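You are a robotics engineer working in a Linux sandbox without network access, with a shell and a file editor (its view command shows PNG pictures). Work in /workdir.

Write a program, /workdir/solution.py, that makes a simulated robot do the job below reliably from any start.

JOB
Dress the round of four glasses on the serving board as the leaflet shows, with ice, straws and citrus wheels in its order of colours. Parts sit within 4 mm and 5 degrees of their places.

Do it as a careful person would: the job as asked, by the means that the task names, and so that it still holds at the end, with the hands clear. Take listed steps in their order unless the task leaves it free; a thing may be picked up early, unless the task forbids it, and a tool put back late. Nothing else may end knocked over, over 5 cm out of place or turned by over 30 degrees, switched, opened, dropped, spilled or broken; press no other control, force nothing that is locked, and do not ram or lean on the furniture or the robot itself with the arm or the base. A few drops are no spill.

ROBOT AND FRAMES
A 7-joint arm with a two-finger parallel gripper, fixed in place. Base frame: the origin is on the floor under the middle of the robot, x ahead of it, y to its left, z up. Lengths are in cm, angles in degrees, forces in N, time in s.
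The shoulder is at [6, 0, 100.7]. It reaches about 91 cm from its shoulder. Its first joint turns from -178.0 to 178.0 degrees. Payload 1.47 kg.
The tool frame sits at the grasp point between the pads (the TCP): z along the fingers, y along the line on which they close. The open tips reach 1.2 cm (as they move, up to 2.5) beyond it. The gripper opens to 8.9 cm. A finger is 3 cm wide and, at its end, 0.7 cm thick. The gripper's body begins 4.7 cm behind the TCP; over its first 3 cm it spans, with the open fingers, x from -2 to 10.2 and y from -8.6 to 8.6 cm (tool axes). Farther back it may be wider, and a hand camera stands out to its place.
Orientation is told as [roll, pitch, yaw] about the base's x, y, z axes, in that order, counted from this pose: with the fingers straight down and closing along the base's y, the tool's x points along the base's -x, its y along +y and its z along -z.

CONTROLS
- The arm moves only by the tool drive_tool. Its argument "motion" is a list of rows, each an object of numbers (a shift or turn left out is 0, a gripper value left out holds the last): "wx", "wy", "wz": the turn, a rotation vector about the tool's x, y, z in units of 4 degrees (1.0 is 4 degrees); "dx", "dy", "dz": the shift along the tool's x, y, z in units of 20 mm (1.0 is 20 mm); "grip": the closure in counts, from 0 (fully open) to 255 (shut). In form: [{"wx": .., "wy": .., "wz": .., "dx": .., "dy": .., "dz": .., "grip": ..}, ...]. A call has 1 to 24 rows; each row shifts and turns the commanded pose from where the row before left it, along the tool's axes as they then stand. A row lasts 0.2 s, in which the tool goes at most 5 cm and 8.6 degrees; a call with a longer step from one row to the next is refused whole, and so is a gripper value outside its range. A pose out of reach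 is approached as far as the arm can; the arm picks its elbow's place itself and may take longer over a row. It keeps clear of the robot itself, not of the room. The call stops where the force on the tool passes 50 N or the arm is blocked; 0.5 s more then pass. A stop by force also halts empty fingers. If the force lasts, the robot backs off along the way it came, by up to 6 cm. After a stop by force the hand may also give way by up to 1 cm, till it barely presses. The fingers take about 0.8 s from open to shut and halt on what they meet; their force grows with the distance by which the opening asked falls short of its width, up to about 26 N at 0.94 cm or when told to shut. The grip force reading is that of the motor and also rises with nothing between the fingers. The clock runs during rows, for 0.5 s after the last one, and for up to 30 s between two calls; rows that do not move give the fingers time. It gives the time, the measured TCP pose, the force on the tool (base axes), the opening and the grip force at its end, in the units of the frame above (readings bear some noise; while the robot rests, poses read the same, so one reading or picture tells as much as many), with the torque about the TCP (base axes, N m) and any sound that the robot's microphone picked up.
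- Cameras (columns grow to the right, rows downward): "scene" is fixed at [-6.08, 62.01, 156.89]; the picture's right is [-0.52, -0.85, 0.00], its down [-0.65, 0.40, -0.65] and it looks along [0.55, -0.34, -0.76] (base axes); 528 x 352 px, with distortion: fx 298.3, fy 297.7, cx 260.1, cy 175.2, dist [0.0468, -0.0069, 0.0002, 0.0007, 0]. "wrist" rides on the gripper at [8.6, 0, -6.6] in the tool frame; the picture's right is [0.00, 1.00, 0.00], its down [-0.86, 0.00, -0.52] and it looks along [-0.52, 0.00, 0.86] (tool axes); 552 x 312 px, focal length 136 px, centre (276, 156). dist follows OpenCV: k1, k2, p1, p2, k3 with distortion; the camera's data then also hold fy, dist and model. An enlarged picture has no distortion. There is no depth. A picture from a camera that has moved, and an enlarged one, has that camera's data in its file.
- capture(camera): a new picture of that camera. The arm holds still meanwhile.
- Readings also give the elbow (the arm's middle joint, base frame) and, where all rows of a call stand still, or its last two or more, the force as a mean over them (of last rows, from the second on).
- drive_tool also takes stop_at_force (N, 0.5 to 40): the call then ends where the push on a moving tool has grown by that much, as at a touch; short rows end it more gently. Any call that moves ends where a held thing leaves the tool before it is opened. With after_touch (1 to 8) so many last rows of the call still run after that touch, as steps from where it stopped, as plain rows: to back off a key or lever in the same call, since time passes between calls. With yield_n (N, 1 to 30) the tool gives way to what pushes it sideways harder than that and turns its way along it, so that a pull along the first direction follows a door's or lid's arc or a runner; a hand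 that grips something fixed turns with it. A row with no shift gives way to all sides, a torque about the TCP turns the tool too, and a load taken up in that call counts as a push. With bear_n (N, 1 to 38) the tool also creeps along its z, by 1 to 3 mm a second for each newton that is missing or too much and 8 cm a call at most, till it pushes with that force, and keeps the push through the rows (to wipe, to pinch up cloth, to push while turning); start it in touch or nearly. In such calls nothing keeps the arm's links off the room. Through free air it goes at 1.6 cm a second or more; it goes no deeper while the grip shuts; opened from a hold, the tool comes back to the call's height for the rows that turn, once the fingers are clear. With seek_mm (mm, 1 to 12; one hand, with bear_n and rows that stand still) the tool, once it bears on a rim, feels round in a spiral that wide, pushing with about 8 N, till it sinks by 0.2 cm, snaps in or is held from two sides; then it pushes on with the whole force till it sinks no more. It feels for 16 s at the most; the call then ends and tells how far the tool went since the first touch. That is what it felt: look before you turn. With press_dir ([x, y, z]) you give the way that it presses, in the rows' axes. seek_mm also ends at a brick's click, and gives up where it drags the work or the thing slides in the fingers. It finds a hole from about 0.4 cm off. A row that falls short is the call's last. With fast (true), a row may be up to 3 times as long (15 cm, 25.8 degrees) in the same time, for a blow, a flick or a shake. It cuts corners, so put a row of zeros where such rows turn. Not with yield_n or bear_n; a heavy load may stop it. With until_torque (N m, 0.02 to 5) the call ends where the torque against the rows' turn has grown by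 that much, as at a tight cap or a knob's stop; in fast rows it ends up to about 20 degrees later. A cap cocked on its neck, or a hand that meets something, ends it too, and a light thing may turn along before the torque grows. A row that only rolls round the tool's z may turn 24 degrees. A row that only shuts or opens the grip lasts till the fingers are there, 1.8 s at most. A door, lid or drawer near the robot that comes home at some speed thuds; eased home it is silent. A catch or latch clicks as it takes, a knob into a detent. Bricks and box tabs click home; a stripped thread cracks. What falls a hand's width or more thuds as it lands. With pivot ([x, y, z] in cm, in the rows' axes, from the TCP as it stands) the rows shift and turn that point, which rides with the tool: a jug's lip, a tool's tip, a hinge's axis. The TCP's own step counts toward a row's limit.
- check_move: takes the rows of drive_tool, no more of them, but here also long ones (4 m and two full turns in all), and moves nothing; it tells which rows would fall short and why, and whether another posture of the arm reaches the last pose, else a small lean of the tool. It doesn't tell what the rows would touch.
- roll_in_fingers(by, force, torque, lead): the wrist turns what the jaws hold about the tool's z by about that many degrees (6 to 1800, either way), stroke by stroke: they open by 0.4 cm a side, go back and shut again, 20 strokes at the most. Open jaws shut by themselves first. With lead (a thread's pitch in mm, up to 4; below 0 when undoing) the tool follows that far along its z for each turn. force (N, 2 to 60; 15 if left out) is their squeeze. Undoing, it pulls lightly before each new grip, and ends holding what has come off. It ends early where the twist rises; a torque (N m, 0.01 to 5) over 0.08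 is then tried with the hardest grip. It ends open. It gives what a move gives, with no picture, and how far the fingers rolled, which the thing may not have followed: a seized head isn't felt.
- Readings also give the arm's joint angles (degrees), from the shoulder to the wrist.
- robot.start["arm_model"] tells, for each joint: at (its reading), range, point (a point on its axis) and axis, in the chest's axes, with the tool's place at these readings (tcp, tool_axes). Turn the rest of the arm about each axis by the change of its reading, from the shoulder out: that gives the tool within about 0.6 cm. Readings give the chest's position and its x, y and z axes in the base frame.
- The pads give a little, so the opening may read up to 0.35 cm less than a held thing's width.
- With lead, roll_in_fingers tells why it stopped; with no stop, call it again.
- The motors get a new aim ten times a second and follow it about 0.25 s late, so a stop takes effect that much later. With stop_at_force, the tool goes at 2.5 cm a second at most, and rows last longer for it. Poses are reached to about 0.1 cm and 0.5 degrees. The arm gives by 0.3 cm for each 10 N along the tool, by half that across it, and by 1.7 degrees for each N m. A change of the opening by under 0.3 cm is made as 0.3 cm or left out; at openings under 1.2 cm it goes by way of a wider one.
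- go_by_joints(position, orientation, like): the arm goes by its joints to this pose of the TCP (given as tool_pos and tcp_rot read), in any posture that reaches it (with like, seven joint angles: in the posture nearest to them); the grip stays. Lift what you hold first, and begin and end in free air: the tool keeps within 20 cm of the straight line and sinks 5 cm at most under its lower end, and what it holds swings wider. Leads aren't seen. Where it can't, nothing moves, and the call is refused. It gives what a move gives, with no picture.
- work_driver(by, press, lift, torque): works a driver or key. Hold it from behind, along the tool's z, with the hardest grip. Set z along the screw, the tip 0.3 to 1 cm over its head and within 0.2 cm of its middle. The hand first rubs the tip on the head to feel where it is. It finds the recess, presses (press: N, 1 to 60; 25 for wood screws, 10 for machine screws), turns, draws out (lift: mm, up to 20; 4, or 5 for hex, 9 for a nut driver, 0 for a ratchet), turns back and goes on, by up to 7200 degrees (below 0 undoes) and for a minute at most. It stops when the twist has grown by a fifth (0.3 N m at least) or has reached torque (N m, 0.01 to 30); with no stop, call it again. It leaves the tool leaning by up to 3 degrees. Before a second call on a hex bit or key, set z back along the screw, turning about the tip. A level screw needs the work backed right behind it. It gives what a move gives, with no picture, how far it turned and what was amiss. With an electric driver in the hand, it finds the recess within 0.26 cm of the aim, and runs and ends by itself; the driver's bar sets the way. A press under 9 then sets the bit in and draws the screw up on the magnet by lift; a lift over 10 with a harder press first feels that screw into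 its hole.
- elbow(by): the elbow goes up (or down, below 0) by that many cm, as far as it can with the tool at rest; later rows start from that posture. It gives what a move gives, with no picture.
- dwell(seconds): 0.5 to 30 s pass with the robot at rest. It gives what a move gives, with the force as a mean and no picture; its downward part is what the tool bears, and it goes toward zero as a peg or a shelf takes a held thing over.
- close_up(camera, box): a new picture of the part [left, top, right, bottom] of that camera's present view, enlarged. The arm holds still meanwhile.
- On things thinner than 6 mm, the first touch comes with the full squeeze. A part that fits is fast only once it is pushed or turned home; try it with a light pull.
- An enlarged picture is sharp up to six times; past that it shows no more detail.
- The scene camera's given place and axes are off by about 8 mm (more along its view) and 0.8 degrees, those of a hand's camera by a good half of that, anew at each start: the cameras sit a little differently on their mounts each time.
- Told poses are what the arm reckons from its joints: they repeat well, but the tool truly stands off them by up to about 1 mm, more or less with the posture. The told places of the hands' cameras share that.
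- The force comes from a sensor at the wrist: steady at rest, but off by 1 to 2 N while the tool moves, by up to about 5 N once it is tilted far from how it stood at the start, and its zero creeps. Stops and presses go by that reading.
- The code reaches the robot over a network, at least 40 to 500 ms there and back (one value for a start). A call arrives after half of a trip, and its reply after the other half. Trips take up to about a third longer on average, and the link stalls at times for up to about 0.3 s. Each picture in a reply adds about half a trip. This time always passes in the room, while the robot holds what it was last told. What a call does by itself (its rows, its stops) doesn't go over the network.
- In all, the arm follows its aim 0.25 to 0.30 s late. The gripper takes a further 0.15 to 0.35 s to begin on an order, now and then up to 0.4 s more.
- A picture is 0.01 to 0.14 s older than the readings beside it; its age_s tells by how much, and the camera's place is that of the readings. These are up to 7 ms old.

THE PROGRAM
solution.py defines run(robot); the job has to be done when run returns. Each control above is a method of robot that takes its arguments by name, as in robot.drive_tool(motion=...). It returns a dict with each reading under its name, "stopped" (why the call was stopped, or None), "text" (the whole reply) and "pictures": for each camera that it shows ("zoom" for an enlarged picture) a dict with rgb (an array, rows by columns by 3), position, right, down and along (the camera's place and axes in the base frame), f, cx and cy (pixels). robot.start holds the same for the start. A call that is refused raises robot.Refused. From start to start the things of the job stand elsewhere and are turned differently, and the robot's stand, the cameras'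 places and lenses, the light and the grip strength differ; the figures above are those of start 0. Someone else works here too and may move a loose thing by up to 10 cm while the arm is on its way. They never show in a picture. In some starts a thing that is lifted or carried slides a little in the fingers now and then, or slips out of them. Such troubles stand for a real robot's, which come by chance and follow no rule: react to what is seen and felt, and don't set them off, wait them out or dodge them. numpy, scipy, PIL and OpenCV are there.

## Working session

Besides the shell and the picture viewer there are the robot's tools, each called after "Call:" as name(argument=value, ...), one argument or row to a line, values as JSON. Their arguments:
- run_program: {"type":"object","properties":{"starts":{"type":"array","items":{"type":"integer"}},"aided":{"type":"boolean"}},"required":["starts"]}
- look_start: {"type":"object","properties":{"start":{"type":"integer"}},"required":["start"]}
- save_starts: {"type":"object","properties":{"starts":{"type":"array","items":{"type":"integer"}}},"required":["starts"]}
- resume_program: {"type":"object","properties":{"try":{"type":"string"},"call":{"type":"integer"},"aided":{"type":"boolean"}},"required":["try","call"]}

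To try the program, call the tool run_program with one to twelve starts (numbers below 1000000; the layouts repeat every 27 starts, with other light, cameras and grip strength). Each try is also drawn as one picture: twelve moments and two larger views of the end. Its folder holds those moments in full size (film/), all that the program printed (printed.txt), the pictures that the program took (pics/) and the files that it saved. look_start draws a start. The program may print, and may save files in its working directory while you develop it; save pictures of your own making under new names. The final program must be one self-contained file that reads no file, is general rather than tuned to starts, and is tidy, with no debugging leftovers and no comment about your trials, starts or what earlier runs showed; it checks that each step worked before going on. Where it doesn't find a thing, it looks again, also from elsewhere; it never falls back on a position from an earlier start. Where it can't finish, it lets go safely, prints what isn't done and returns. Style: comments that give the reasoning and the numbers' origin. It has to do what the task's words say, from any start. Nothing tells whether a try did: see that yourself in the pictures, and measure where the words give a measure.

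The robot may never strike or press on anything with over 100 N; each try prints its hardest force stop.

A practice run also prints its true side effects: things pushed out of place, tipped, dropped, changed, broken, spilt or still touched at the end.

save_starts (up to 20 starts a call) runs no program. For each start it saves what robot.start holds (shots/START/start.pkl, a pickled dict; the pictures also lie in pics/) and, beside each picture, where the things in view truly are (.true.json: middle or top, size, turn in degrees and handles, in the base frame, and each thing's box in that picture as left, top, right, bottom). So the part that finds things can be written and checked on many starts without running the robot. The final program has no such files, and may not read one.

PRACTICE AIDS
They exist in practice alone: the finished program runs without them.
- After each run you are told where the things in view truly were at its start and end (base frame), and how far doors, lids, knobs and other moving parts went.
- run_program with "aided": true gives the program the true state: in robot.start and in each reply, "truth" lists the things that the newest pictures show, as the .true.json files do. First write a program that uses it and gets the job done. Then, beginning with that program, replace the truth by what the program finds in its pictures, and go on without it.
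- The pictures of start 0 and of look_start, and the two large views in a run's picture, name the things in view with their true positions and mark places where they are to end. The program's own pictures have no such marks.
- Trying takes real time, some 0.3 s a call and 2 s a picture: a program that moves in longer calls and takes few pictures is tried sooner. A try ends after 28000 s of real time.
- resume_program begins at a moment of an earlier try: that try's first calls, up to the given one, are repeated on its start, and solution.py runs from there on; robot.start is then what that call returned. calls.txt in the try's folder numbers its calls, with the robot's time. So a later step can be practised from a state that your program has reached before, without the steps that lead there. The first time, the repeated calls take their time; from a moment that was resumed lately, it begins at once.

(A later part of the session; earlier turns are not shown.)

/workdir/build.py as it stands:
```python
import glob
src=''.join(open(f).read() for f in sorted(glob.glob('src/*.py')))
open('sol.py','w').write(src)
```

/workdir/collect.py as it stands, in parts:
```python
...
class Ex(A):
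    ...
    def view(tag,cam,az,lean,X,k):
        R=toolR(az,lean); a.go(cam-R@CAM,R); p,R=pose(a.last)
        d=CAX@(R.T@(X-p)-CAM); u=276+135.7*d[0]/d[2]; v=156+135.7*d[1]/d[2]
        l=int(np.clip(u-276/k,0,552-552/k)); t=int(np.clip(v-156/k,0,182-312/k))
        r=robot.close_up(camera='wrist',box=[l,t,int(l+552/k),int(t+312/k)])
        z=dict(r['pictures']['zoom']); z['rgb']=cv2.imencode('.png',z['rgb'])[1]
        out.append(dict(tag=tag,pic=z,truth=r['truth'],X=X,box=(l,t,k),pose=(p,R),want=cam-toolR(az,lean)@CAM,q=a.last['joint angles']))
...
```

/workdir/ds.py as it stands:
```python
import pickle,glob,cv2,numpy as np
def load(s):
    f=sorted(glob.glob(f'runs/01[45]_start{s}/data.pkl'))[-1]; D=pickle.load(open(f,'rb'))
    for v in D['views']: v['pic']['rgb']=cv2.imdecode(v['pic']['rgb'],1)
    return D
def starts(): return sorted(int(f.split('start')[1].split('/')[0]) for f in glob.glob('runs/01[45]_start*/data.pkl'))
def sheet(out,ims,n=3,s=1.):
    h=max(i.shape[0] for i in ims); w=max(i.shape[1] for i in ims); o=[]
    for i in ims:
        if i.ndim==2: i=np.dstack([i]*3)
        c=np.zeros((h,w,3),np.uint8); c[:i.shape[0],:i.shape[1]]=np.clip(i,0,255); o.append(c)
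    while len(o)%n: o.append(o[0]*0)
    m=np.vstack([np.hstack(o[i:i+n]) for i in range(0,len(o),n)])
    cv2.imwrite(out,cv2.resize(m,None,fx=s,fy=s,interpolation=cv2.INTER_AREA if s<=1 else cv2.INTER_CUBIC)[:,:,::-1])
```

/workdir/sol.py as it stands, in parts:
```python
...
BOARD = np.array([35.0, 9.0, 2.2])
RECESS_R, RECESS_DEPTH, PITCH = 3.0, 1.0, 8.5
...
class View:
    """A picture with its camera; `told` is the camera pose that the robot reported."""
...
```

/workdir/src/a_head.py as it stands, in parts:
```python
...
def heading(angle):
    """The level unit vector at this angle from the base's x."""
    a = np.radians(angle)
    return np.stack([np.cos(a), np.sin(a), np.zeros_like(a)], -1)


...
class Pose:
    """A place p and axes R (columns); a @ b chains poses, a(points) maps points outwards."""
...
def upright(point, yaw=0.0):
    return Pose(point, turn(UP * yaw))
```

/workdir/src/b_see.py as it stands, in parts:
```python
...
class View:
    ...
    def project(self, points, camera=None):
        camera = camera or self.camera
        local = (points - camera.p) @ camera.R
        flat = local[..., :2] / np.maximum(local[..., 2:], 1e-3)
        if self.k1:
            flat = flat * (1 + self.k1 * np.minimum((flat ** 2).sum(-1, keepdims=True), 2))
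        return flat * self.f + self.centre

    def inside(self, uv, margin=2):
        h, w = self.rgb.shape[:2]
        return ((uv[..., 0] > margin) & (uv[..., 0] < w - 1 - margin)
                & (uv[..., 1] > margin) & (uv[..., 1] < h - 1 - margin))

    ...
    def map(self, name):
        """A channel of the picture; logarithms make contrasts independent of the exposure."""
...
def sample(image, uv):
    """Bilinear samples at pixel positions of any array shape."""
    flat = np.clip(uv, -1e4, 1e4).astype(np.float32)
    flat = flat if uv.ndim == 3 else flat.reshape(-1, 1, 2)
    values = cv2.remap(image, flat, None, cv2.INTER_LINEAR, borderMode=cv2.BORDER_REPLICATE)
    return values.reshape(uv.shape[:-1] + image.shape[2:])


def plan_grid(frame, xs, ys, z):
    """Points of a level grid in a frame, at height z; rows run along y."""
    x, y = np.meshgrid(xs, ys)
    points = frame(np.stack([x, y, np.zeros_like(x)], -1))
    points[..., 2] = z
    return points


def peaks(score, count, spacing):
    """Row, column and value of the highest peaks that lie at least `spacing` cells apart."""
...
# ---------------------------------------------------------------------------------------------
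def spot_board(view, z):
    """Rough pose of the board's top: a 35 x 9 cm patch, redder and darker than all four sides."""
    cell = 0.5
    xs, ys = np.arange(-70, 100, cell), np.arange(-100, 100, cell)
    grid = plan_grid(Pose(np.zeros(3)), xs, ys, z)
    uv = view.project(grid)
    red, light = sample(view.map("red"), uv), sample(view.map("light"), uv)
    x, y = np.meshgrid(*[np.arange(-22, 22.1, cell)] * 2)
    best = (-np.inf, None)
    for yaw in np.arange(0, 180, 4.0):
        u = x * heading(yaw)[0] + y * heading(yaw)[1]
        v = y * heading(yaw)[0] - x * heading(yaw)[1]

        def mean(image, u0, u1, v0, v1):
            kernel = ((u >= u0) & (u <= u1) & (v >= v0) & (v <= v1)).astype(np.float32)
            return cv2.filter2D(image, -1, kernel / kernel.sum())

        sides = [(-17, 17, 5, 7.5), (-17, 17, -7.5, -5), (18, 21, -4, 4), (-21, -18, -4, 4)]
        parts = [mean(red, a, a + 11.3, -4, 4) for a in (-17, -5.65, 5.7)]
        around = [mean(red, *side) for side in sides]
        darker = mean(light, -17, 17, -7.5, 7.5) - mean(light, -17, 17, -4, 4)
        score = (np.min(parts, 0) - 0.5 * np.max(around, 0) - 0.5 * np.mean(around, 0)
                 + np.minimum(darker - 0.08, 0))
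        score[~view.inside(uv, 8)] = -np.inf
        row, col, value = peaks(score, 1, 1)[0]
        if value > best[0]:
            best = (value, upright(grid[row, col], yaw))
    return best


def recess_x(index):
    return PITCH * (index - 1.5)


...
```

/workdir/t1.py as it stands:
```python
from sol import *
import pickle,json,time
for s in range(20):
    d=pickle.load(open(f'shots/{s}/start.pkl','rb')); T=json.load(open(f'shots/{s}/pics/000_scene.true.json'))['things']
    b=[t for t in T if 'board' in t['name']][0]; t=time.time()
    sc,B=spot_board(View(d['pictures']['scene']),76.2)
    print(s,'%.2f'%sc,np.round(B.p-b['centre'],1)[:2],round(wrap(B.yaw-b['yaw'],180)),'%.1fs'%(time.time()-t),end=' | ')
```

```bash
cd /workdir && cat lib0.py collect.py && python3 -c "
from ds import *
D=load(0)
for t in D['T']: print(t)
for v in D['views']: print(v['tag'],np.round(v['pic']['position'],1),v['box'],v['pic']['f'])
"
```

```text
import numpy as np, pickle, cv2
from scipy.spatial.transform import Rotation as Rot
R0=np.diag([-1.,1.,-1.])
def rpy2R(r): return Rot.from_euler('xyz',r,degrees=True).as_matrix()@R0
def R2rpy(R): return Rot.from_matrix(R@R0.T).as_euler('xyz',degrees=True)
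def pose(r): return np.array(r['tool_pos'],float),rpy2R(r['tcp_rot'])
def rows_to(p,R,p1,R1,step=4.0,turn=7.0,grip=None):
    rv=Rot.from_matrix(R.T@R1).as_rotvec()
    n=int(max(1,np.ceil(np.linalg.norm(p1-p)/step),np.ceil(np.degrees(np.linalg.norm(rv))/turn)))
    out=[];Rc=R.copy();d=(p1-p)/n;w=np.degrees(rv)/n/4
    for i in range(n):
        s=Rc.T@d/2
        row=dict(dx=s[0],dy=s[1],dz=s[2],wx=w[0],wy=w[1],wz=w[2])
        if grip is not None: row['grip']=grip
        out.append({k:float(v) for k,v in row.items()}); Rc=Rc@Rot.from_rotvec(rv/n).as_matrix()
    return out
class A:
    def __init__(s,robot): s.r=robot; s.last=robot.start
    def go(s,p1,R1,step=4.0,turn=7.0,**k):
        p,R=pose(s.last)
        rows=rows_to(p,R,np.array(p1,float),R1,step,turn)
        for i in range(0,len(rows),24):
            s.last=s.r.drive_tool(motion=rows[i:i+24],**k)
            if s.last['stopped']:
                if 'as much as was asked' not in s.last['stopped']: print('STOP',s.last['stopped'])
                break
        return s.last
    def grip(s,g):
        s.last=s.r.drive_tool(motion=[dict(grip=g)]); return s.last
def toolR(az,lean):
    a,l=np.radians(az),np.radians(lean)
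    z=np.array([np.sin(l)*np.cos(a),np.sin(l)*np.sin(a),-np.cos(l)]); x=np.array([np.cos(l)*np.cos(a),np.cos(l)*np.sin(a),np.sin(l)])
    return np.stack([x,np.cross(z,x),z],1)
def proj(p,X):
    d=np.asarray(X,float)-p['position']; z=d@p['along']; return np.stack([d@p['right']/z*p['f']+p['cx'],d@p['down']/z*p['f']+p['cy']],-1)
def zoom(robot,cam,pic,X,k):
    u,v=proj(pic,X); h,w=pic['rgb'].shape[:2]
    l=int(np.clip(u-w/k/2,0,w-w/k)); t=int(np.clip(v-h/k/2,0,h-h/k))
    return robot.close_up(camera=cam,box=[l,t,int(l+w/k),int(t+h/k)])
def azim(p): return np.degrees(np.arctan2(p[1],p[0]-6))
def U(az): return np.array([np.cos(np.radians(az)),np.sin(np.radians(az)),0])
def wrap(a,m=360): return (a+m/2)%m-m/2
def tip(w): return 1.2+1.3*np.sqrt(max(0,1-(w/8.9)**2.0))**1.6
def cnt(w): return int(np.clip(round(255*(1-w/8.88)),0,255))
Z=np.array([0,0,1.])
class Ex(A):
    def init(s):
        s.T=s.r.start['truth']
        b=[t for t in s.T if 'board' in t['name']][0]; s.b=np.array(b['centre']); s.by=b['yaw']
        if U(s.by+90)@(s.b-[6,0,0])<0: s.by+=180
    def cup(s,i): 
        c=s.b+U(s.by)*8.5*(i-1.5); return np.array([c[0],c[1],0])
    def truth(s): 
        s.T=s.r.capture(camera='scene')['truth']; return s.T
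    def near(s,name,p):
        T=s.truth(); return min([t for t in T if name in t['name']],key=lambda t:np.linalg.norm(np.array(t['centre'])[:2]-p[:2]))
    def rel(s,t,i):
        d=np.array(t['centre'])-s.cup(i); return '%s x %.2f y %.2f z %.2f yaw %.0f tilt %s %s'%(t['name'],d@U(s.by),d@U(s.by+90),d[2],wrap(t['yaw']-s.by,180),t['tilt'],t['foot_top_z'])
    def over(s,p,R,z):
        q,Q=pose(s.last)
        if q[2]<z-.2: s.go([q[0],q[1],z],Q)
        s.go([p[0],p[1],z],R)
    def home(s):
        p,R=pose(s.last); s.go([p[0],p[1],112],R); az=azim(s.b)
        s.last=s.r.go_by_joints(position=(U(az)*40+[6,0,108]).tolist(),orientation=R2rpy(toolR(az,0)).tolist(),like=[az,0,0,90,0,90,0])
    def look(s,X,k=3):
        w=s.r.capture(camera='wrist')['pictures']['wrist']; zoom(s.r,'wrist',w,X,k)
    def sz(s,X,k=5): zoom(s.r,'scene',s.r.start['pictures']['scene'],X,k)
    def p(s,m): r=s.last; print(m,r['clock'],r['tool_pos'],r['contact_force'],r['ft_torque'],r['grip_width'],r['grasp_force'],r['stopped'])
def glasses(a):
    G=[t for t in a.T if 'glass' in t['name']]; G.sort(key=lambda t:t['tilt'])
    for i,t in enumerate(G):
        c=np.array(t['centre']); top=c+[0,0,6.75]; R=toolR(azim(c),25)
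        g=top-Z*1.5
        a.over(g,R,104); a.go(g,R); a.grip(255)
        a.go(g+Z*17,R)
        R=toolR(a.by+90,25); q=a.cup(i)
        a.over(q,R,104); a.go(q+Z*89.5,R); t=a.near('glass',q)
        q=q-(np.array(t['centre'])-q)*[1,1,0]; a.go(q+Z*89,R)
        a.go(q+Z*86,R,step=.3,stop_at_force=5)
        a.grip(cnt(7.2)); a.go(q+Z*104,R); a.grip(0); print(a.rel(a.near('glass',q),i))
def ices(a,I,lean=0,dep=1.0,op=4.2):
    for i,t in enumerate(I):
        c=np.array(t['centre']); top=c+[0,0,4.4]; az=azim(c)+wrap(t['yaw']-azim(c),90); R=toolR(az,lean)
        g=top-Z*dep+Z*tip(2.8)
        a.over(g,R,104); a.grip(cnt(5)); a.go(g,R); a.grip(255)
        a.go(g+Z*18,R); R=toolR(a.by+90,lean); q=a.cup(i)-U(a.by+90)*.1
        a.over(q,R,104); a.go(q+Z*100,R); t=a.near('ice',q)
        q=q-(np.array(t['centre'])-q)*[1,1,0]; a.go(q+Z*100,R)
        a.go(q+Z*91.5,R); a.r.dwell(seconds=.5); print(' pre',a.rel(a.near('ice',q),i))
        a.grip(cnt(op)); a.go(q+Z*100,R); print('END',a.rel(a.nearw('ice',q),i))
def nearw(s,name,p):
    T=s.truth()+s.r.capture(camera='wrist')['truth']
    return min([t for t in T if name in t['name']],key=lambda t:np.linalg.norm(np.array(t['centre'])[:2]-p[:2]))
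Ex.nearw=nearw
import numpy as np, pickle, cv2
from scipy.spatial.transform import Rotation as Rot
R0=np.diag([-1.,1.,-1.])
def rpy2R(r): return Rot.from_euler('xyz',r,degrees=True).as_matrix()@R0
def R2rpy(R): return Rot.from_matrix(R@R0.T).as_euler('xyz',degrees=True)
def pose(r): return np.array(r['tool_pos'],float),rpy2R(r['tcp_rot'])
def rows_to(p,R,p1,R1,step=4.0,turn=7.0,grip=None):
    rv=Rot.from_matrix(R.T@R1).as_rotvec()
    n=int(max(1,np.ceil(np.linalg.norm(p1-p)/step),np.ceil(np.degrees(np.linalg.norm(rv))/turn)))
    out=[];Rc=R.copy();d=(p1-p)/n;w=np.degrees(rv)/n/4
    for i in range(n):
        s=Rc.T@d/2
        row=dict(dx=s[0],dy=s[1],dz=s[2],wx=w[0],wy=w[1],wz=w[2])
        if grip is not None: row['grip']=grip
        out.append({k:float(v) for k,v in row.items()}); Rc=Rc@Rot.from_rotvec(rv/n).as_matrix()
    return out
class A:
    def __init__(s,robot): s.r=robot; s.last=robot.start
    def go(s,p1,R1,step=4.0,turn=7.0,**k):
        p,R=pose(s.last)
        rows=rows_to(p,R,np.array(p1,float),R1,step,turn)
        for i in range(0,len(rows),24):
            s.last=s.r.drive_tool(motion=rows[i:i+24],**k)
            if s.last['stopped']:
                if 'as much as was asked' not in s.last['stopped']: print('STOP',s.last['stopped'])
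                break
        return s.last
    def grip(s,g):
        s.last=s.r.drive_tool(motion=[dict(grip=g)]); return s.last
def toolR(az,lean):
    a,l=np.radians(az),np.radians(lean)
    z=np.array([np.sin(l)*np.cos(a),np.sin(l)*np.sin(a),-np.cos(l)]); x=np.array([np.cos(l)*np.cos(a),np.cos(l)*np.sin(a),np.sin(l)])
    return np.stack([x,np.cross(z,x),z],1)
def proj(p,X):
    d=np.asarray(X,float)-p['position']; z=d@p['along']; return np.stack([d@p['right']/z*p['f']+p['cx'],d@p['down']/z*p['f']+p['cy']],-1)
def zoom(robot,cam,pic,X,k):
    u,v=proj(pic,X); h,w=pic['rgb'].shape[:2]
    l=int(np.clip(u-w/k/2,0,w-w/k)); t=int(np.clip(v-h/k/2,0,h-h/k))
    return robot.close_up(camera=cam,box=[l,t,int(l+w/k),int(t+h/k)])
def azim(p): return np.degrees(np.arctan2(p[1],p[0]-6))
def U(az): return np.array([np.cos(np.radians(az)),np.sin(np.radians(az)),0])
def wrap(a,m=360): return (a+m/2)%m-m/2
def tip(w): return 1.2+1.3*np.sqrt(max(0,1-(w/8.9)**2.0))**1.6
def cnt(w): return int(np.clip(round(255*(1-w/8.88)),0,255))
Z=np.array([0,0,1.])
class Ex(A):
    def init(s):
        s.T=s.r.start['truth']
        b=[t for t in s.T if 'board' in t['name']][0]; s.b=np.array(b['centre']); s.by=b['yaw']
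        if U(s.by+90)@(s.b-[6,0,0])<0: s.by+=180
    def cup(s,i): 
        c=s.b+U(s.by)*8.5*(i-1.5); return np.array([c[0],c[1],0])
    def truth(s): 
        s.T=s.r.capture(camera='scene')['truth']; return s.T
    def near(s,name,p):
        T=s.truth(); return min([t for t in T if name in t['name']],key=lambda t:np.linalg.norm(np.array(t['centre'])[:2]-p[:2]))
    def rel(s,t,i):
        d=np.array(t['centre'])-s.cup(i); return '%s x %.2f y %.2f z %.2f yaw %.0f tilt %s %s'%(t['name'],d@U(s.by),d@U(s.by+90),d[2],wrap(t['yaw']-s.by,180),t['tilt'],t['foot_top_z'])
    def over(s,p,R,z):
        q,Q=pose(s.last)
        if q[2]<z-.2: s.go([q[0],q[1],z],Q)
        s.go([p[0],p[1],z],R)
    def home(s):
        p,R=pose(s.last); s.go([p[0],p[1],112],R); az=azim(s.b)
        s.last=s.r.go_by_joints(position=(U(az)*40+[6,0,108]).tolist(),orientation=R2rpy(toolR(az,0)).tolist(),like=[az,0,0,90,0,90,0])
    def look(s,X,k=3):
        w=s.r.capture(camera='wrist')['pictures']['wrist']; zoom(s.r,'wrist',w,X,k)
    def sz(s,X,k=5): zoom(s.r,'scene',s.r.start['pictures']['scene'],X,k)
    def p(s,m): r=s.last; print(m,r['clock'],r['tool_pos'],r['contact_force'],r['ft_torque'],r['grip_width'],r['grasp_force'],r['stopped'])
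def glasses(a):
    G=[t for t in a.T if 'glass' in t['name']]; G.sort(key=lambda t:t['tilt'])
    for i,t in enumerate(G):
        c=np.array(t['centre']); top=c+[0,0,6.75]; R=toolR(azim(c),25)
        g=top-Z*1.5
        a.over(g,R,104); a.go(g,R); a.grip(255)
        a.go(g+Z*17,R)
        R=toolR(a.by+90,25); q=a.cup(i)
        a.over(q,R,104); a.go(q+Z*89.5,R); t=a.near('glass',q)
        q=q-(np.array(t['centre'])-q)*[1,1,0]; a.go(q+Z*89,R)
        a.go(q+Z*86,R,step=.3,stop_at_force=5)
        a.grip(cnt(7.2)); a.go(q+Z*104,R); a.grip(0); print(a.rel(a.near('glass',q),i))
def ices(a,I,lean=0,dep=1.0,op=4.2):
    for i,t in enumerate(I):
        c=np.array(t['centre']); top=c+[0,0,4.4]; az=azim(c)+wrap(t['yaw']-azim(c),90); R=toolR(az,lean)
        g=top-Z*dep+Z*tip(2.8)
        a.over(g,R,104); a.grip(cnt(5)); a.go(g,R); a.grip(255)
        a.go(g+Z*18,R); R=toolR(a.by+90,lean); q=a.cup(i)-U(a.by+90)*.1
        a.over(q,R,104); a.go(q+Z*100,R); t=a.near('ice',q)
        q=q-(np.array(t['centre'])-q)*[1,1,0]; a.go(q+Z*100,R)
        a.go(q+Z*91.5,R); a.r.dwell(seconds=.5); print(' pre',a.rel(a.near('ice',q),i))
        a.grip(cnt(op)); a.go(q+Z*100,R); print('END',a.rel(a.nearw('ice',q),i))
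def nearw(s,name,p):
    T=s.truth()+s.r.capture(camera='wrist')['truth']
    return min([t for t in T if name in t['name']],key=lambda t:np.linalg.norm(np.array(t['centre'])[:2]-p[:2]))
Ex.nearw=nearw
CAM=np.array([8.6,0,-6.6]); CAX=np.array([[0,1,0],[-.8555,0,-.5179],[-.5179,0,.8555]])
def run(robot):
    a=Ex(robot); a.init(); a.home(); out=[]
    ex,ey=U(a.by),U(a.by+90); B=a.b*[1,1,0]
    W=lambda x,y,z:B+ex*x+ey*y+Z*z
    def view(tag,cam,az,lean,X,k):
        R=toolR(az,lean); a.go(cam-R@CAM,R); p,R=pose(a.last)
        d=CAX@(R.T@(X-p)-CAM); u=276+135.7*d[0]/d[2]; v=156+135.7*d[1]/d[2]
        l=int(np.clip(u-276/k,0,552-552/k)); t=int(np.clip(v-156/k,0,182-312/k))
        r=robot.close_up(camera='wrist',box=[l,t,int(l+552/k),int(t+312/k)])
        z=dict(r['pictures']['zoom']); z['rgb']=cv2.imencode('.png',z['rgb'])[1]
        out.append(dict(tag=tag,pic=z,truth=r['truth'],X=X,box=(l,t,k),pose=(p,R),want=cam-toolR(az,lean)@CAM,q=a.last['joint angles']))
    y=a.by+90; c=W(0,0,76.2)
    view('cal',W(0,0,110),y,15,c,2.4)
    view('cal',W(-12,-4,112),y-75,25,c,2)
    view('cal',W(0,10,110),y,5,c,2.4)
    view('cal',W(12,-4,112),y+75,25,c,2)
    view('cal',W(22,-8,108),y+60,48,c,2)
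    view('cal',W(0,-18,110),y,35,c,2.4)
    view('cal',W(-22,-8,108),y-60,48,c,2)
    view('leaf',W(-5,0,114),y,50,W(-5,30,87),2)
    for x,yy,Y in ((-32,4,9),(-32,-16,-12),(-8,-10,-4),(12,-10,-4),(32,-10,-4)):
        view('survey',W(x,yy,121),y,20,W(x,Y,80),2)
    for t in a.T:
        if 'glass' in t['name'] or 'ice b' in t['name']:
            c=np.array(t['centre']); top=np.array([c[0],c[1],t['foot_top_z'][1]]); az=azim(c); r=np.hypot(c[0]-6,c[1])
            back=max(0,r-74); lean=24+np.clip(r-64,0,20)
            for s,b in ((-7,2),(7,2),(0,10)) if 'glass' in t['name'] else ((-6,2),(6,5)):
                cam=top+U(az+90)*s-U(az)*(b+back); cam[2]=107.5
                view(t['name'],cam,az,lean,top,4)
    c=np.array([t for t in a.T if 'lemon' in t['name']][0]['centre']); az=azim(c)
    for s in (-8,8):
        cam=c+U(az+90)*s-U(az)*2; cam[2]=116; view('rack',cam,az,22,c+ex*3+Z*5,2.4)
    pickle.dump(dict(views=out,T=a.T,by=a.by,start={k:v for k,v in robot.start.items() if k!='truth'}),open('data.pkl','wb'))
    print(max(np.linalg.norm(v['want']-v['pose'][0]) for v in out))
{'name': 'serving board', 'centre': [47.2, 31.5, 75.1], 'size': [35.0, 9.1, 2.2], 'yaw': -46.0, 'tilt': 0, 'foot_top_z': [74.0, 76.2]}
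{'name': 'collins glass', 'centre': [12.3, 45.2, 81.1], 'size': [5.5, 5.5, 13.5], 'yaw': -6.0, 'tilt': 10, 'foot_top_z': [73.8, 88.4]}
{'name': 'long ice block', 'centre': [15.9, 52.8, 79.0], 'size': [2.8, 2.8, 8.8], 'yaw': 130.0, 'tilt': 0, 'foot_top_z': [74.6, 83.4]}
{'name': 'cocktail straw', 'centre': [72.7, 6.3, 84.3], 'size': [0.7, 0.7, 19.0], 'yaw': 130.0, 'tilt': 0, 'foot_top_z': [74.8, 93.8]}
{'name': 'lime wheel', 'centre': [71.2, 14.3, 78.4], 'size': [4.8, 0.7, 4.7], 'yaw': -50.0, 'tilt': 0, 'foot_top_z': [76.1, 80.8]}
{'name': 'collins glass', 'centre': [41.9, 67.3, 80.7], 'size': [5.5, 5.5, 13.5], 'yaw': -169.0, 'tilt': 0, 'foot_top_z': [74.0, 87.5]}
{'name': 'long ice block', 'centre': [52.8, 8.1, 78.4], 'size': [2.8, 2.8, 8.8], 'yaw': -148.0, 'tilt': 0, 'foot_top_z': [74.0, 82.8]}
{'name': 'cocktail straw', 'centre': [63.5, -1.4, 84.3], 'size': [0.7, 0.7, 19.0], 'yaw': 130.0, 'tilt': 0, 'foot_top_z': [74.8, 93.8]}
{'name': 'orange wheel', 'centre': [60.5, 5.2, 78.4], 'size': [4.8, 0.7, 4.7], 'yaw': -50.0, 'tilt': 0, 'foot_top_z': [76.1, 80.8]}
{'name': 'collins glass', 'centre': [52.7, 47.3, 80.7], 'size': [5.5, 5.5, 13.5], 'yaw': 20.0, 'tilt': 0, 'foot_top_z': [74.0, 87.5]}
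{'name': 'long ice block', 'centre': [27.3, 27.0, 78.4], 'size': [2.8, 2.8, 8.8], 'yaw': -151.0, 'tilt': 0, 'foot_top_z': [74.0, 82.8]}
{'name': 'cocktail straw', 'centre': [77.3, 10.2, 84.3], 'size': [0.7, 0.7, 19.0], 'yaw': 130.0, 'tilt': 0, 'foot_top_z': [74.8, 93.8]}
{'name': 'collins glass', 'centre': [29.2, 53.9, 81.3], 'size': [5.5, 5.5, 13.5], 'yaw': 107.0, 'tilt': 0, 'foot_top_z': [74.6, 88.1]}
{'name': 'long ice block', 'centre': [60.8, 29.9, 78.4], 'size': [2.8, 2.8, 8.8], 'yaw': 140.0, 'tilt': 0, 'foot_top_z': [74.0, 82.8]}
{'name': 'cocktail straw', 'centre': [68.1, 2.4, 84.3], 'size': [0.7, 0.7, 19.0], 'yaw': 130.0, 'tilt': 0, 'foot_top_z': [74.8, 93.8]}
{'name': 'lemon wheel', 'centre': [65.9, 9.7, 78.4], 'size': [4.8, 0.7, 4.7], 'yaw': -50.0, 'tilt': 0, 'foot_top_z': [76.1, 80.8]}
cal [ 47.3  31.5 110.1] (161, 50, 2.4) 325.8
cal [ 36.1  37.4 112.1] (136, 13, 2) 271.5
cal [ 54.5  38.5 110. ] (160, 52, 2.4) 325.8
cal [ 52.6  20.1 112.1] (140, 13, 2) 271.5
cal [ 56.7  10.1 108.1] (123, 26, 2) 271.5
cal [ 34.3  19.1 110.2] (161, 30, 2.4) 325.8
cal [ 26.2  41.7 108.2] (152, 26, 2) 271.5
leaf [ 43.8  35.2 114.2] (138, 1, 2) 271.5
survey [ 27.8  57.4 121.2] (137, 26, 2) 271.5
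survey [ 13.5  43.5 121.1] (138, 26, 2) 271.5
survey [ 34.4  30.6 121.2] (138, 26, 2) 271.5
survey [ 48.3  16.  121. ] (138, 26, 2) 271.5
survey [ 62.1   1.6 121.2] (138, 26, 2) 271.5
collins glass [ 19.1  42.3 107.6] (154, 85, 4) 543.0
collins glass [  5.   44.3 107.6] (257, 85, 4) 543.0
collins glass [ 10.9  35.4 107.7] (207, 23, 4) 543.0
long ice block [ 21.4  49.8 107.5] (172, 87, 4) 543.0
long ice block [  9.1  49.2 107.6] (241, 70, 4) 543.0
collins glass [ 45.9  60.4 107.9] (161, 101, 4) 543.0
collins glass [ 33.7  66.7 107.6] (253, 99, 4) 543.0
collins glass [ 36.2  56.6 107.7] (207, 49, 4) 543.0
long ice block [ 51.9   2.  107.6] (173, 88, 4) 543.0
long ice block [ 47.   13.1 107.6] (240, 71, 4) 543.0
collins glass [ 56.2  41.  107.9] (160, 91, 4) 543.0
collins glass [ 46.2  50.8 107.7] (255, 92, 4) 543.0
collins glass [ 45.8  40.3 107.6] (207, 35, 4) 543.0
long ice block [ 30.8  21.9 107.8] (173, 88, 4) 543.0
long ice block [ 19.5  26.9 107.7] (241, 70, 4) 543.0
collins glass [ 35.   49.4 107.6] (155, 85, 4) 543.0
collins glass [ 22.   54.8 107.7] (256, 86, 4) 543.0
collins glass [ 25.1  44.8 107.7] (207, 24, 4) 543.0
long ice block [ 62.   23.8 107.6] (173, 88, 4) 543.0
long ice block [ 53.7  33.  107.5] (240, 70, 4) 543.0
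rack [ 65.3   1.4 116.1] (137, 52, 2.4) 325.8
rack [ 62.7  17.2 116.1] (205, 52, 2.4) 325.8
```

View /workdir/start0/pics/000_scene.png

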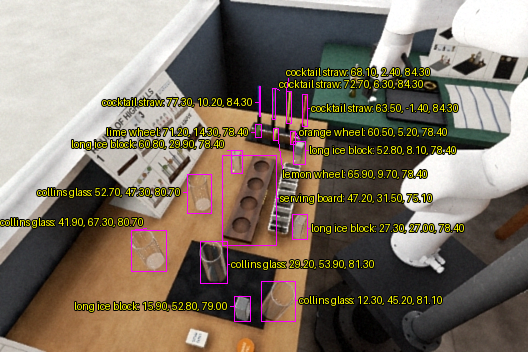

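```bash
cd /workdir && python3 -c "
from ds import *
import pickle
ims=[pickle.load(open(f'shots/{s}/start.pkl','rb'))['pictures']['scene']['rgb'] for s in range(20)]
sheet('v/a.png',ims,4,0.9)
d=pickle.load(open('shots/3/start.pkl','rb'))
print({k:v for k,v in d['pictures']['scene'].items() if k!='rgb'})
print(d.keys())
print(d['arm_model'])
"
```

```text
{'position': array([-20.49,  44.7 , 162.74]), 'right': array([-0.092 , -0.9958,  0.    ]), 'down': array([-0.8003,  0.0739, -0.595 ]), 'along': array([ 0.5925, -0.0547, -0.8037]), 'f': 286.8, 'cx': 260.1, 'cy': 175.2, 'fy': 286.1, 'dist': array([ 0.0468, -0.0069,  0.0002,  0.0007,  0.    ]), 'model': 'radial', 'age_s': 0.031}
dict_keys(['stopped', 'text', 'clock', 'tool_pos', 'tcp_rot', 'contact_force', 'ft_torque', 'grip_width', 'grasp_force', 'joint angles', 'elbow', 'chest position', 'chest axes', 'pictures', 'arm_model'])
{'at': [84.99, -40.07, -48.11, 112.42, -28.82, 96.03, -138.73], 'range': [[-175.0, 175.0], [-116.0, 118.0], [-175.0, 175.0], [-3.0, 181.0], [-175.0, 175.0], [-95.0, 178.0], [-175.0, 175.0]], 'point': [[6.0, 0.0, 0.0], [6.0, 0.0, 0.0], [4.35, -18.79, 22.42], [8.48, -16.46, 24.68], [36.03, 2.69, 35.04], [36.03, 2.69, 35.04], [41.75, 7.7, 25.34]], 'axis': [[0.0, 0.0, 1.0], [-0.9962, 0.0873, 0.0], [-0.0562, -0.6413, 0.7652], [-0.6154, 0.6258, 0.4793], [0.7482, 0.655, 0.1054], [-0.6587, 0.7524, 0.0], [0.0003, 0.0002, -1.0]], 'slides': [False, False, False, False, False, False, False], 'tcp': [41.76, 7.7, 10.36], 'tool_axes': [[-1.0, 0.0011, -0.0003], [0.0011, 1.0, 0.0002], [0.0003, 0.0002, -1.0]]}
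```

View /workdir/v/a.png

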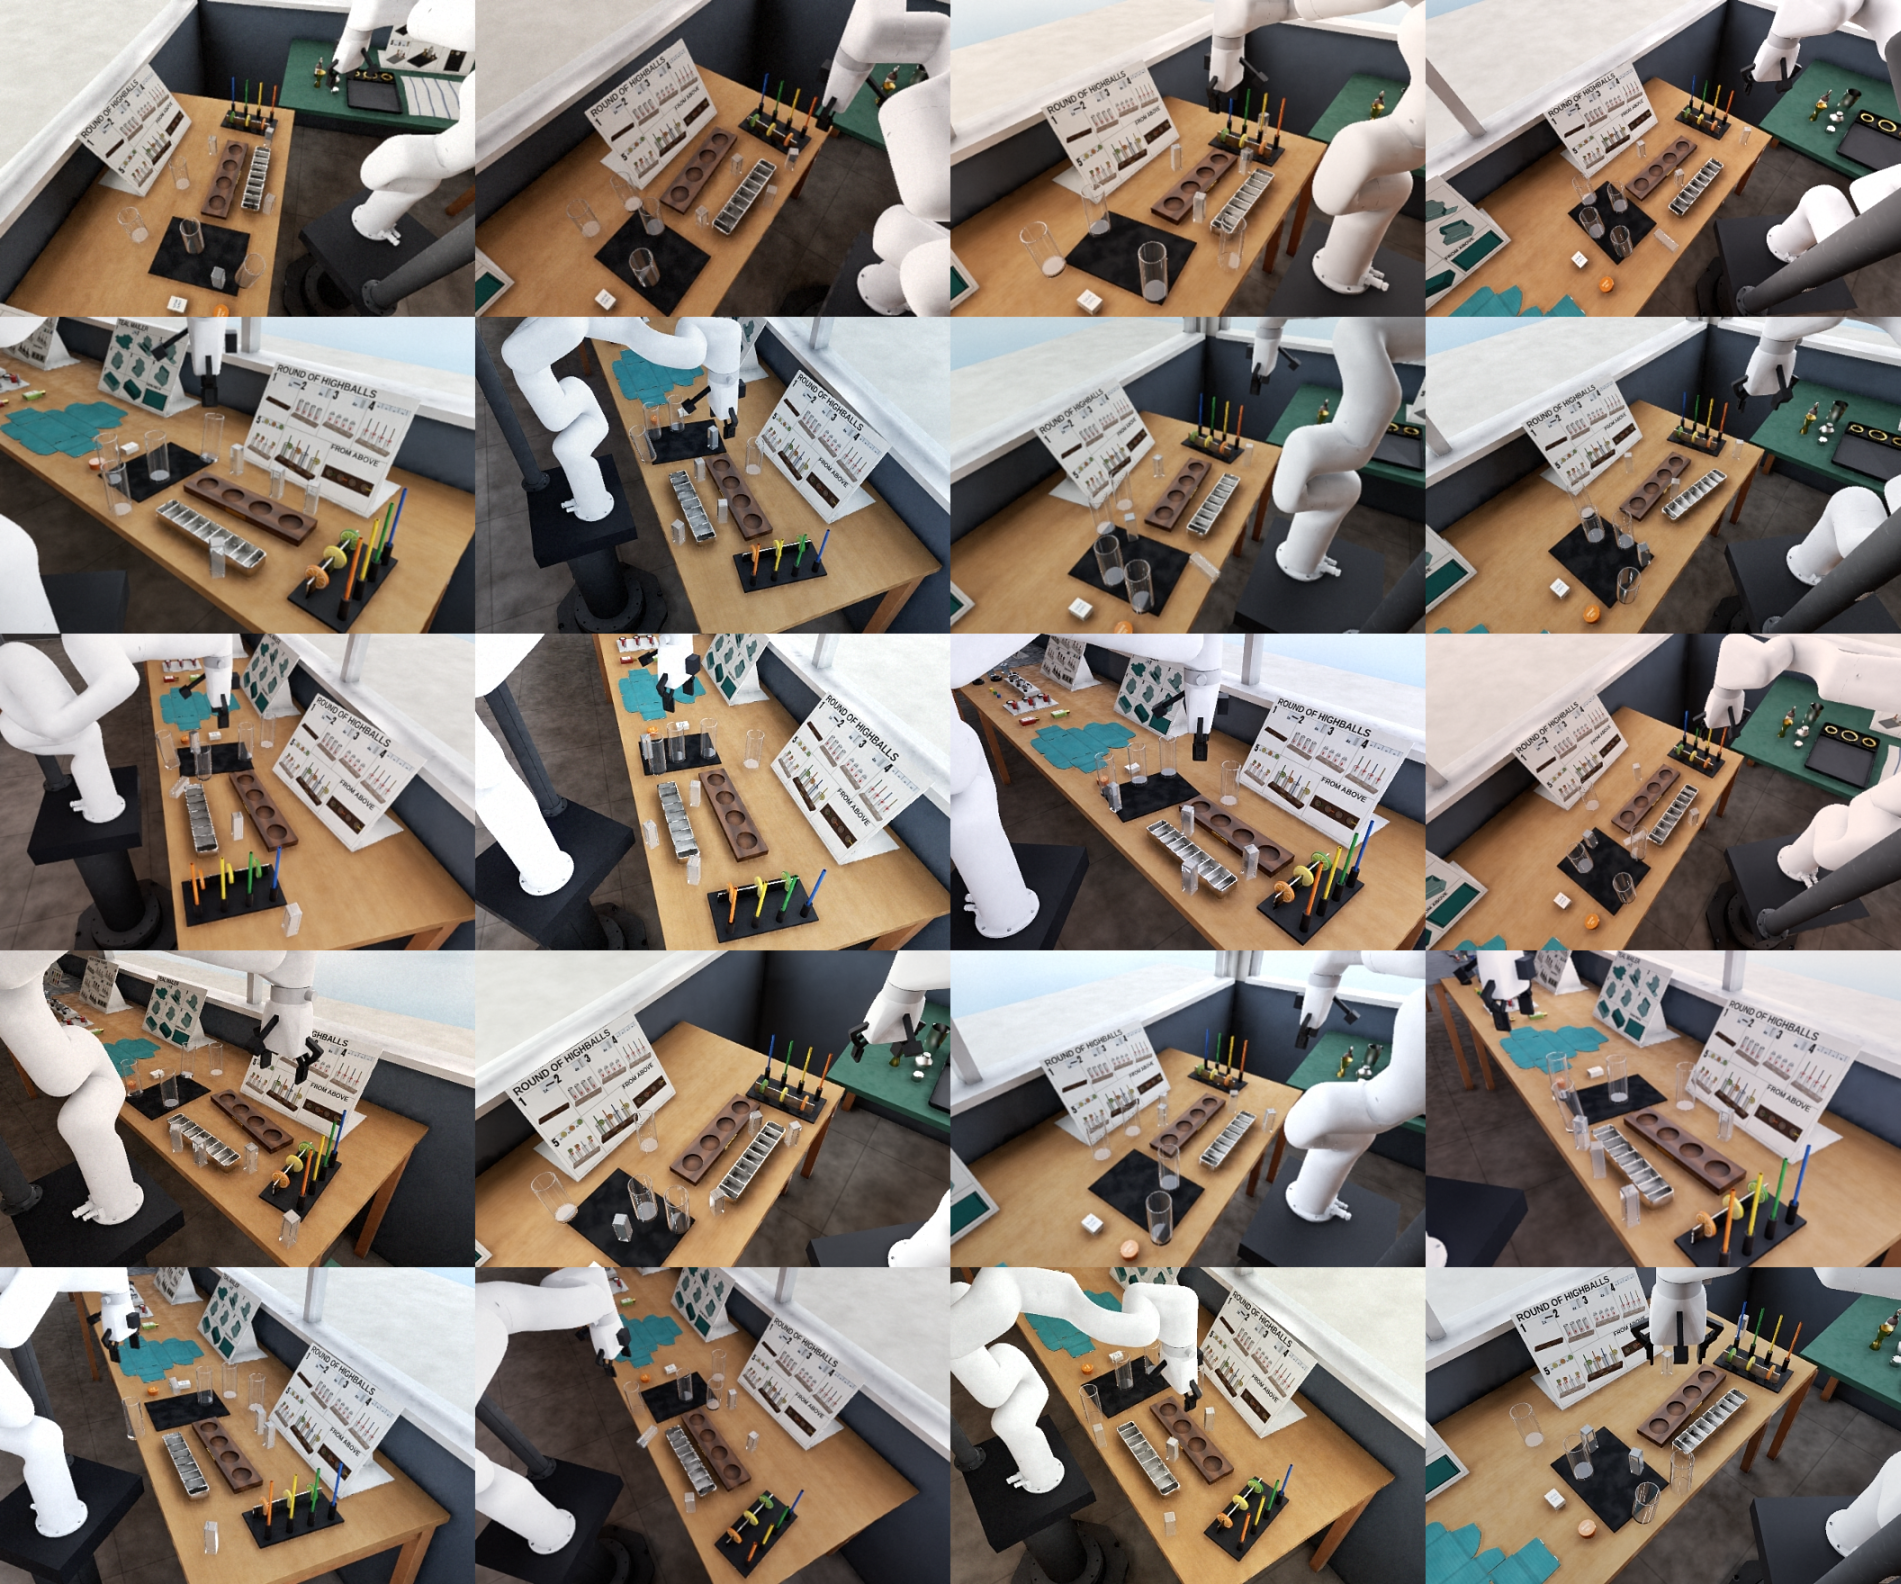

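```bash
cd /workdir && python3 - <<'E'
import re
s=open('src/b_see.py').read()
a=s.index('def spot_board'); b=s.index('def recess_x')
new='''def spot_board(view, z):
    """Score and rough pose of the board: a brown bar, darker than the table, with darker recesses."""
    cell = 0.5
    grid = plan_grid(Pose(np.zeros(3)), np.arange(-70, 100, cell), np.arange(-100, 100, cell), z)
    uv = view.project(grid)
    red, light = sample(view.map("red"), uv), sample(view.map("light"), uv)
    x, y = np.meshgrid(*[np.arange(-22, 22.1, cell)] * 2)
    best = (-np.inf, None)
    for yaw in np.arange(0, 180, 4.0):
        u = x * heading(yaw)[0] + y * heading(yaw)[1]
        v = y * heading(yaw)[0] - x * heading(yaw)[1]

        def mean(image, mask):
            return cv2.filter2D(image, -1, (mask / mask.sum()).astype(np.float32))

        from_recess = np.min([np.hypot(u - recess_x(i), v) for i in range(4)], 0)
        on_board = (np.abs(u) < BOARD[0] / 2 - 0.3) & (np.abs(v) < BOARD[1] / 2 - 0.3)
        top = mean(light, on_board & (from_recess > RECESS_R + 0.3))
        sides = [(np.abs(u) < 17) & (np.abs(v - 6.5 * k) < 1.5) for k in (-1, 1)]
        sides += [(np.abs(u - 20 * k) < 2) & (np.abs(v) < 4) for k in (-1, 1)]
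        score = np.mean([np.clip(mean(light, side) - top, -1, 0.4) for side in sides], 0)
        score += 2 * np.min([np.clip(top - mean(light, np.hypot(u - recess_x(i), v) < RECESS_R),
                                     -1, 0.15) for i in range(4)], 0)
        score += 3 * np.minimum(mean(red, on_board) - 0.15, 0)
        score[~view.inside(uv, 8)] = -np.inf
        row, col, value = peaks(score, 1, 1)[0]
        if value > best[0]:
            best = (value, upright(grid[row, col], yaw))
    return best


'''
open('src/b_see.py','w').write(s[:a]+new+s[b:])
E
python3 build.py && python3 t1.py
```

```text
0 0.55 [-49.7 -66.5] -30 1.5s | 1 0.51 [-6.5 38.1] 85 1.4s | 2 0.60 [-6.5 22. ] 38 1.4s | 3 0.62 [-23.   21.8] 55 1.4s | 4 0.59 [20.8 14.2] 6 1.4s | 5 0.63 [-29.  97.] -14 1.4s | 6 0.57 [45.1 26.8] -6 1.4s | 7 0.51 [-0.9  0.1] -1 1.4s | 8 0.55 [-35.2  82.8] -4 1.4s | 9 0.49 [-1.7 -0.8] 0 1.4s | 10 0.65 [-105.3   60.5] -11 1.4s | 11 0.56 [ 14.5 -35.7] 16 1.4s | 12 0.61 [-37.2 -11.3] 20 1.4s | 13 0.54 [  8.6 -21.6] -47 1.4s | 14 0.60 [41.5 39. ] -2 1.4s | 15 0.48 [ 14.9 -15.6] 6 1.4s | 16 0.46 [ 3.  59.3] -49 1.4s | 17 0.49 [-73.6  34.6] 25 1.4s | 18 0.58 [-56.5  57.5] 18 1.4s | 19 0.53 [ 11.4 -20.6] -49 1.4s | 
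```

```bash
cd /workdir && python3 - <<'E'
from sol import *
from ds import sheet
import pickle,json
ims=[]
for s in (0,1,2,4,5,10,12,17):
    d=pickle.load(open(f'shots/{s}/start.pkl','rb')); T=json.load(open(f'shots/{s}/pics/000_scene.true.json'))['things']
    b=[t for t in T if 'board' in t['name']][0]
    V=View(d['pictures']['scene']); B=upright(b['centre'],b['yaw'])
    g=plan_grid(B,np.arange(-25,25,.25),np.arange(-10,10,.25),76.2); uv=V.project(g)
    L=sample(V.map('light'),uv); R=sample(V.map('red'),uv)
    ims+= [sample(V.rgb,uv),(L-3.5)*140,R*400]
    print(s,np.round(L[40,::8],2),np.round(R[40,::16],2))
sheet('v/a.png',ims,3,2)
E
```

```text
0 [3.94 3.92 4.68 4.14 4.81 4.52 4.54 4.13 4.74 4.59 4.61 4.3  4.71 4.66
 4.65 4.43 4.71 4.74 4.61 4.42 4.49 4.89 4.94 4.91 4.48] [0.01 0.32 0.27 0.27 0.28 0.31 0.24 0.3  0.23 0.28 0.28 0.29 0.29]
1 [4.97 4.94 4.86 4.66 4.01 4.3  4.5  4.56 4.47 4.28 4.45 4.4  4.44 4.14
 4.44 4.33 4.53 3.87 4.39 4.35 4.49 4.13 4.56 4.68 4.87] [0.27 0.3  0.32 0.3  0.25 0.34 0.24 0.3  0.23 0.27 0.25 0.35 0.08]
2 [4.11 4.06 4.8  4.33 4.8  4.6  4.64 4.32 4.86 4.72 4.71 4.44 4.54 4.78
 4.59 4.36 3.9  4.78 4.54 4.41 3.75 4.72 3.24 3.73 3.9 ] [0.05 0.34 0.28 0.33 0.26 0.32 0.27 0.34 0.41 0.31 0.45 0.21 0.36]
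4 [3.82 3.67 4.06 4.83 4.6  4.47 4.69 4.85 4.82 4.33 4.61 4.61 4.78 4.04
 4.53 4.57 4.78 4.35 4.39 4.5  4.72 4.12 4.75 4.89 4.89] [-0.05  0.23  0.26  0.24  0.22  0.29  0.21  0.28  0.2   0.26  0.2   0.27
  0.24]
5 [3.5  3.57 3.77 4.28 4.67 4.15 4.34 4.63 4.76 4.52 4.31 4.41 4.76 4.78
 4.35 4.59 4.77 4.77 4.41 4.59 4.7  4.65 4.53 4.66 5.32] [-0.08 -0.09  0.16  0.18  0.17  0.21  0.18  0.25  0.17  0.26  0.2   0.24
  0.  ]
10 [3.82 3.75 3.61 3.76 3.75 4.42 4.27 4.45 4.65 4.84 4.65 4.37 4.63 4.65
 4.78 4.4  4.6  4.52 5.12 4.43 4.64 4.57 4.8  4.49 4.85] [-0.03 -0.04 -0.04  0.35  0.24  0.22  0.27  0.2   0.26  0.06  0.22  0.19
  0.23]
12 [4.81 4.82 4.9  4.89 4.92 4.88 4.65 3.57 3.88 4.64 4.54 3.51 3.98 4.49
 4.54 3.52 3.98 4.57 4.56 3.48 4.04 4.46 4.14 4.5  4.67] [0.32 0.29 0.32 0.23 0.32 0.23 0.28 0.25 0.28 0.28 0.27 0.42 0.34]
17 [4.51 4.17 3.79 3.64 3.68 4.42 4.1  4.35 4.5  4.54 4.38 4.22 4.48 4.38
 4.39 4.2  4.4  4.33 4.46 4.08 4.44 4.23 4.38 4.51 4.79] [0.08 0.01 0.03 0.38 0.31 0.29 0.32 0.26 0.32 0.24 0.27 0.24 0.29]
```

View /workdir/v/a.png

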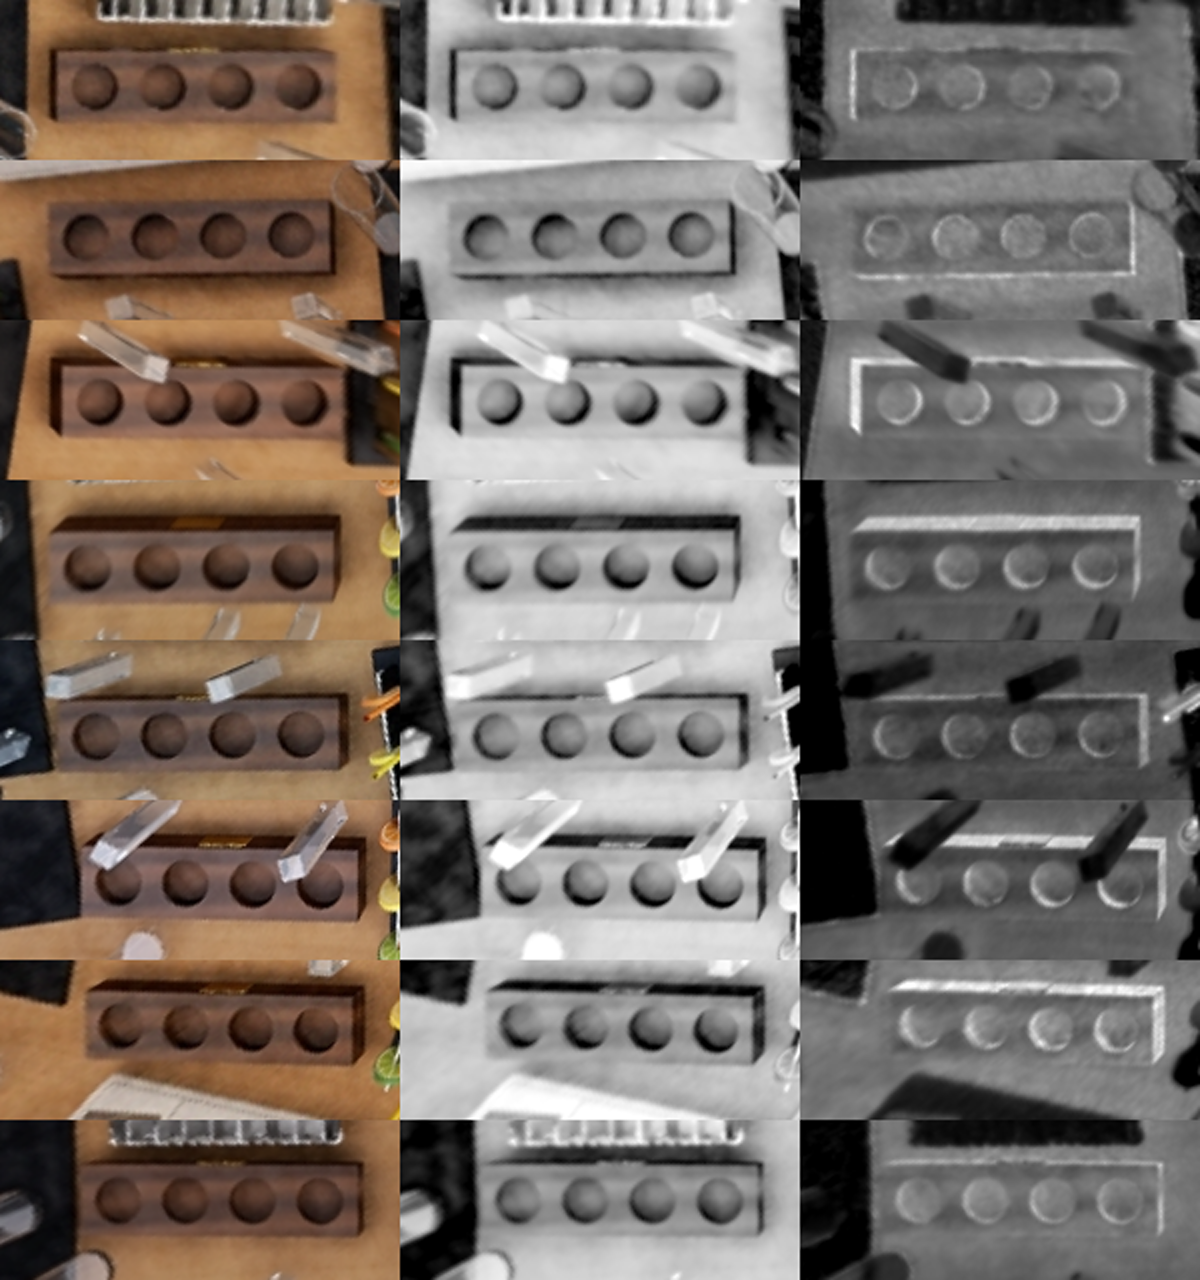

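```bash
cd /workdir && python3 - <<'E'
s=open('src/b_see.py').read()
a=s.index('def spot_board'); b=s.index('def recess_x')
new='''def spot_board(view, z):
    """Score and rough pose of the board: four dark discs in a row, on brown wood."""
    cell = 0.35
    grid = plan_grid(Pose(np.zeros(3)), np.arange(-60, 100, cell), np.arange(-90, 90, cell), z)
    uv = view.project(grid)
    light = cv2.GaussianBlur(sample(view.map("light"), uv), (0, 0), 0.8)
    rise_y, rise_x = np.gradient(light)
    # Only the direction of an edge counts, so that a faint recess beats a glaring straight edge.
    size = np.hypot(rise_x, rise_y) + 0.03
    x, y = np.meshgrid(*[np.arange(-11, 12) * cell] * 2)
    ring = np.exp(-((np.hypot(x, y) - RECESS_R) / 0.4) ** 2)
    ring = (ring / ring.sum() / np.maximum(np.hypot(x, y), cell)).astype(np.float32)
    discs = cv2.filter2D(rise_x / size, -1, ring * x) + cv2.filter2D(rise_y / size, -1, ring * y)
    brown = cv2.blur(sample(view.map("red"), uv), (15, 15)) > 0.08
    discs = discs * (brown & view.inside(uv, 4))
    best = (-np.inf, None)
    for yaw in np.arange(0, 180, 2.0):
        steps = [np.round(heading(yaw) * recess_x(i) / cell).astype(int) for i in range(4)]
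        score = np.mean([np.roll(discs, (-step[1], -step[0]), (0, 1)) for step in steps], 0)
        row, col, value = peaks(score, 1, 1)[0]
        if value > best[0]:
            best = (value, upright(grid[row, col], yaw))
    return best


'''
open('src/b_see.py','w').write(s[:a]+new+s[b:])
E
python3 build.py && python3 t1.py
```

```text
0 0.70 [0.3 1. ] 0 0.1s | 1 0.71 [ 0.6 -1.4] -1 0.1s | 2 0.75 [ 0.3 -0.3] 0 0.1s | 3 0.68 [-1.2 -0.5] 1 0.1s | 4 0.71 [-0.3  1.5] 0 0.1s | 5 0.69 [2.  0.5] 0 0.1s | 6 0.70 [ 0.4 -1.6] 0 0.1s | 7 0.68 [0.3 0.1] 1 0.1s | 8 0.71 [-1.  -1.7] 0 0.1s | 9 0.68 [-2.3  0.1] 0 0.1s | 10 0.70 [ 2.1 -1.4] 1 0.1s | 11 0.67 [-2.5 -0.5] 0 0.1s | 12 0.60 [-1.7 -1.7] 2 0.1s | 13 0.73 [-0.3 -0.2] -1 0.1s | 14 0.70 [0.6 0.4] 0 0.1s | 15 0.70 [ 0.7 -0.7] 0 0.1s | 16 0.72 [-0.3 -1.8] 1 0.1s | 17 0.67 [ 1.6 -1.6] 1 0.1s | 18 0.70 [-0.1  0.9] 0 0.1s | 19 0.73 [0.6 0.3] -1 0.1s | 
```

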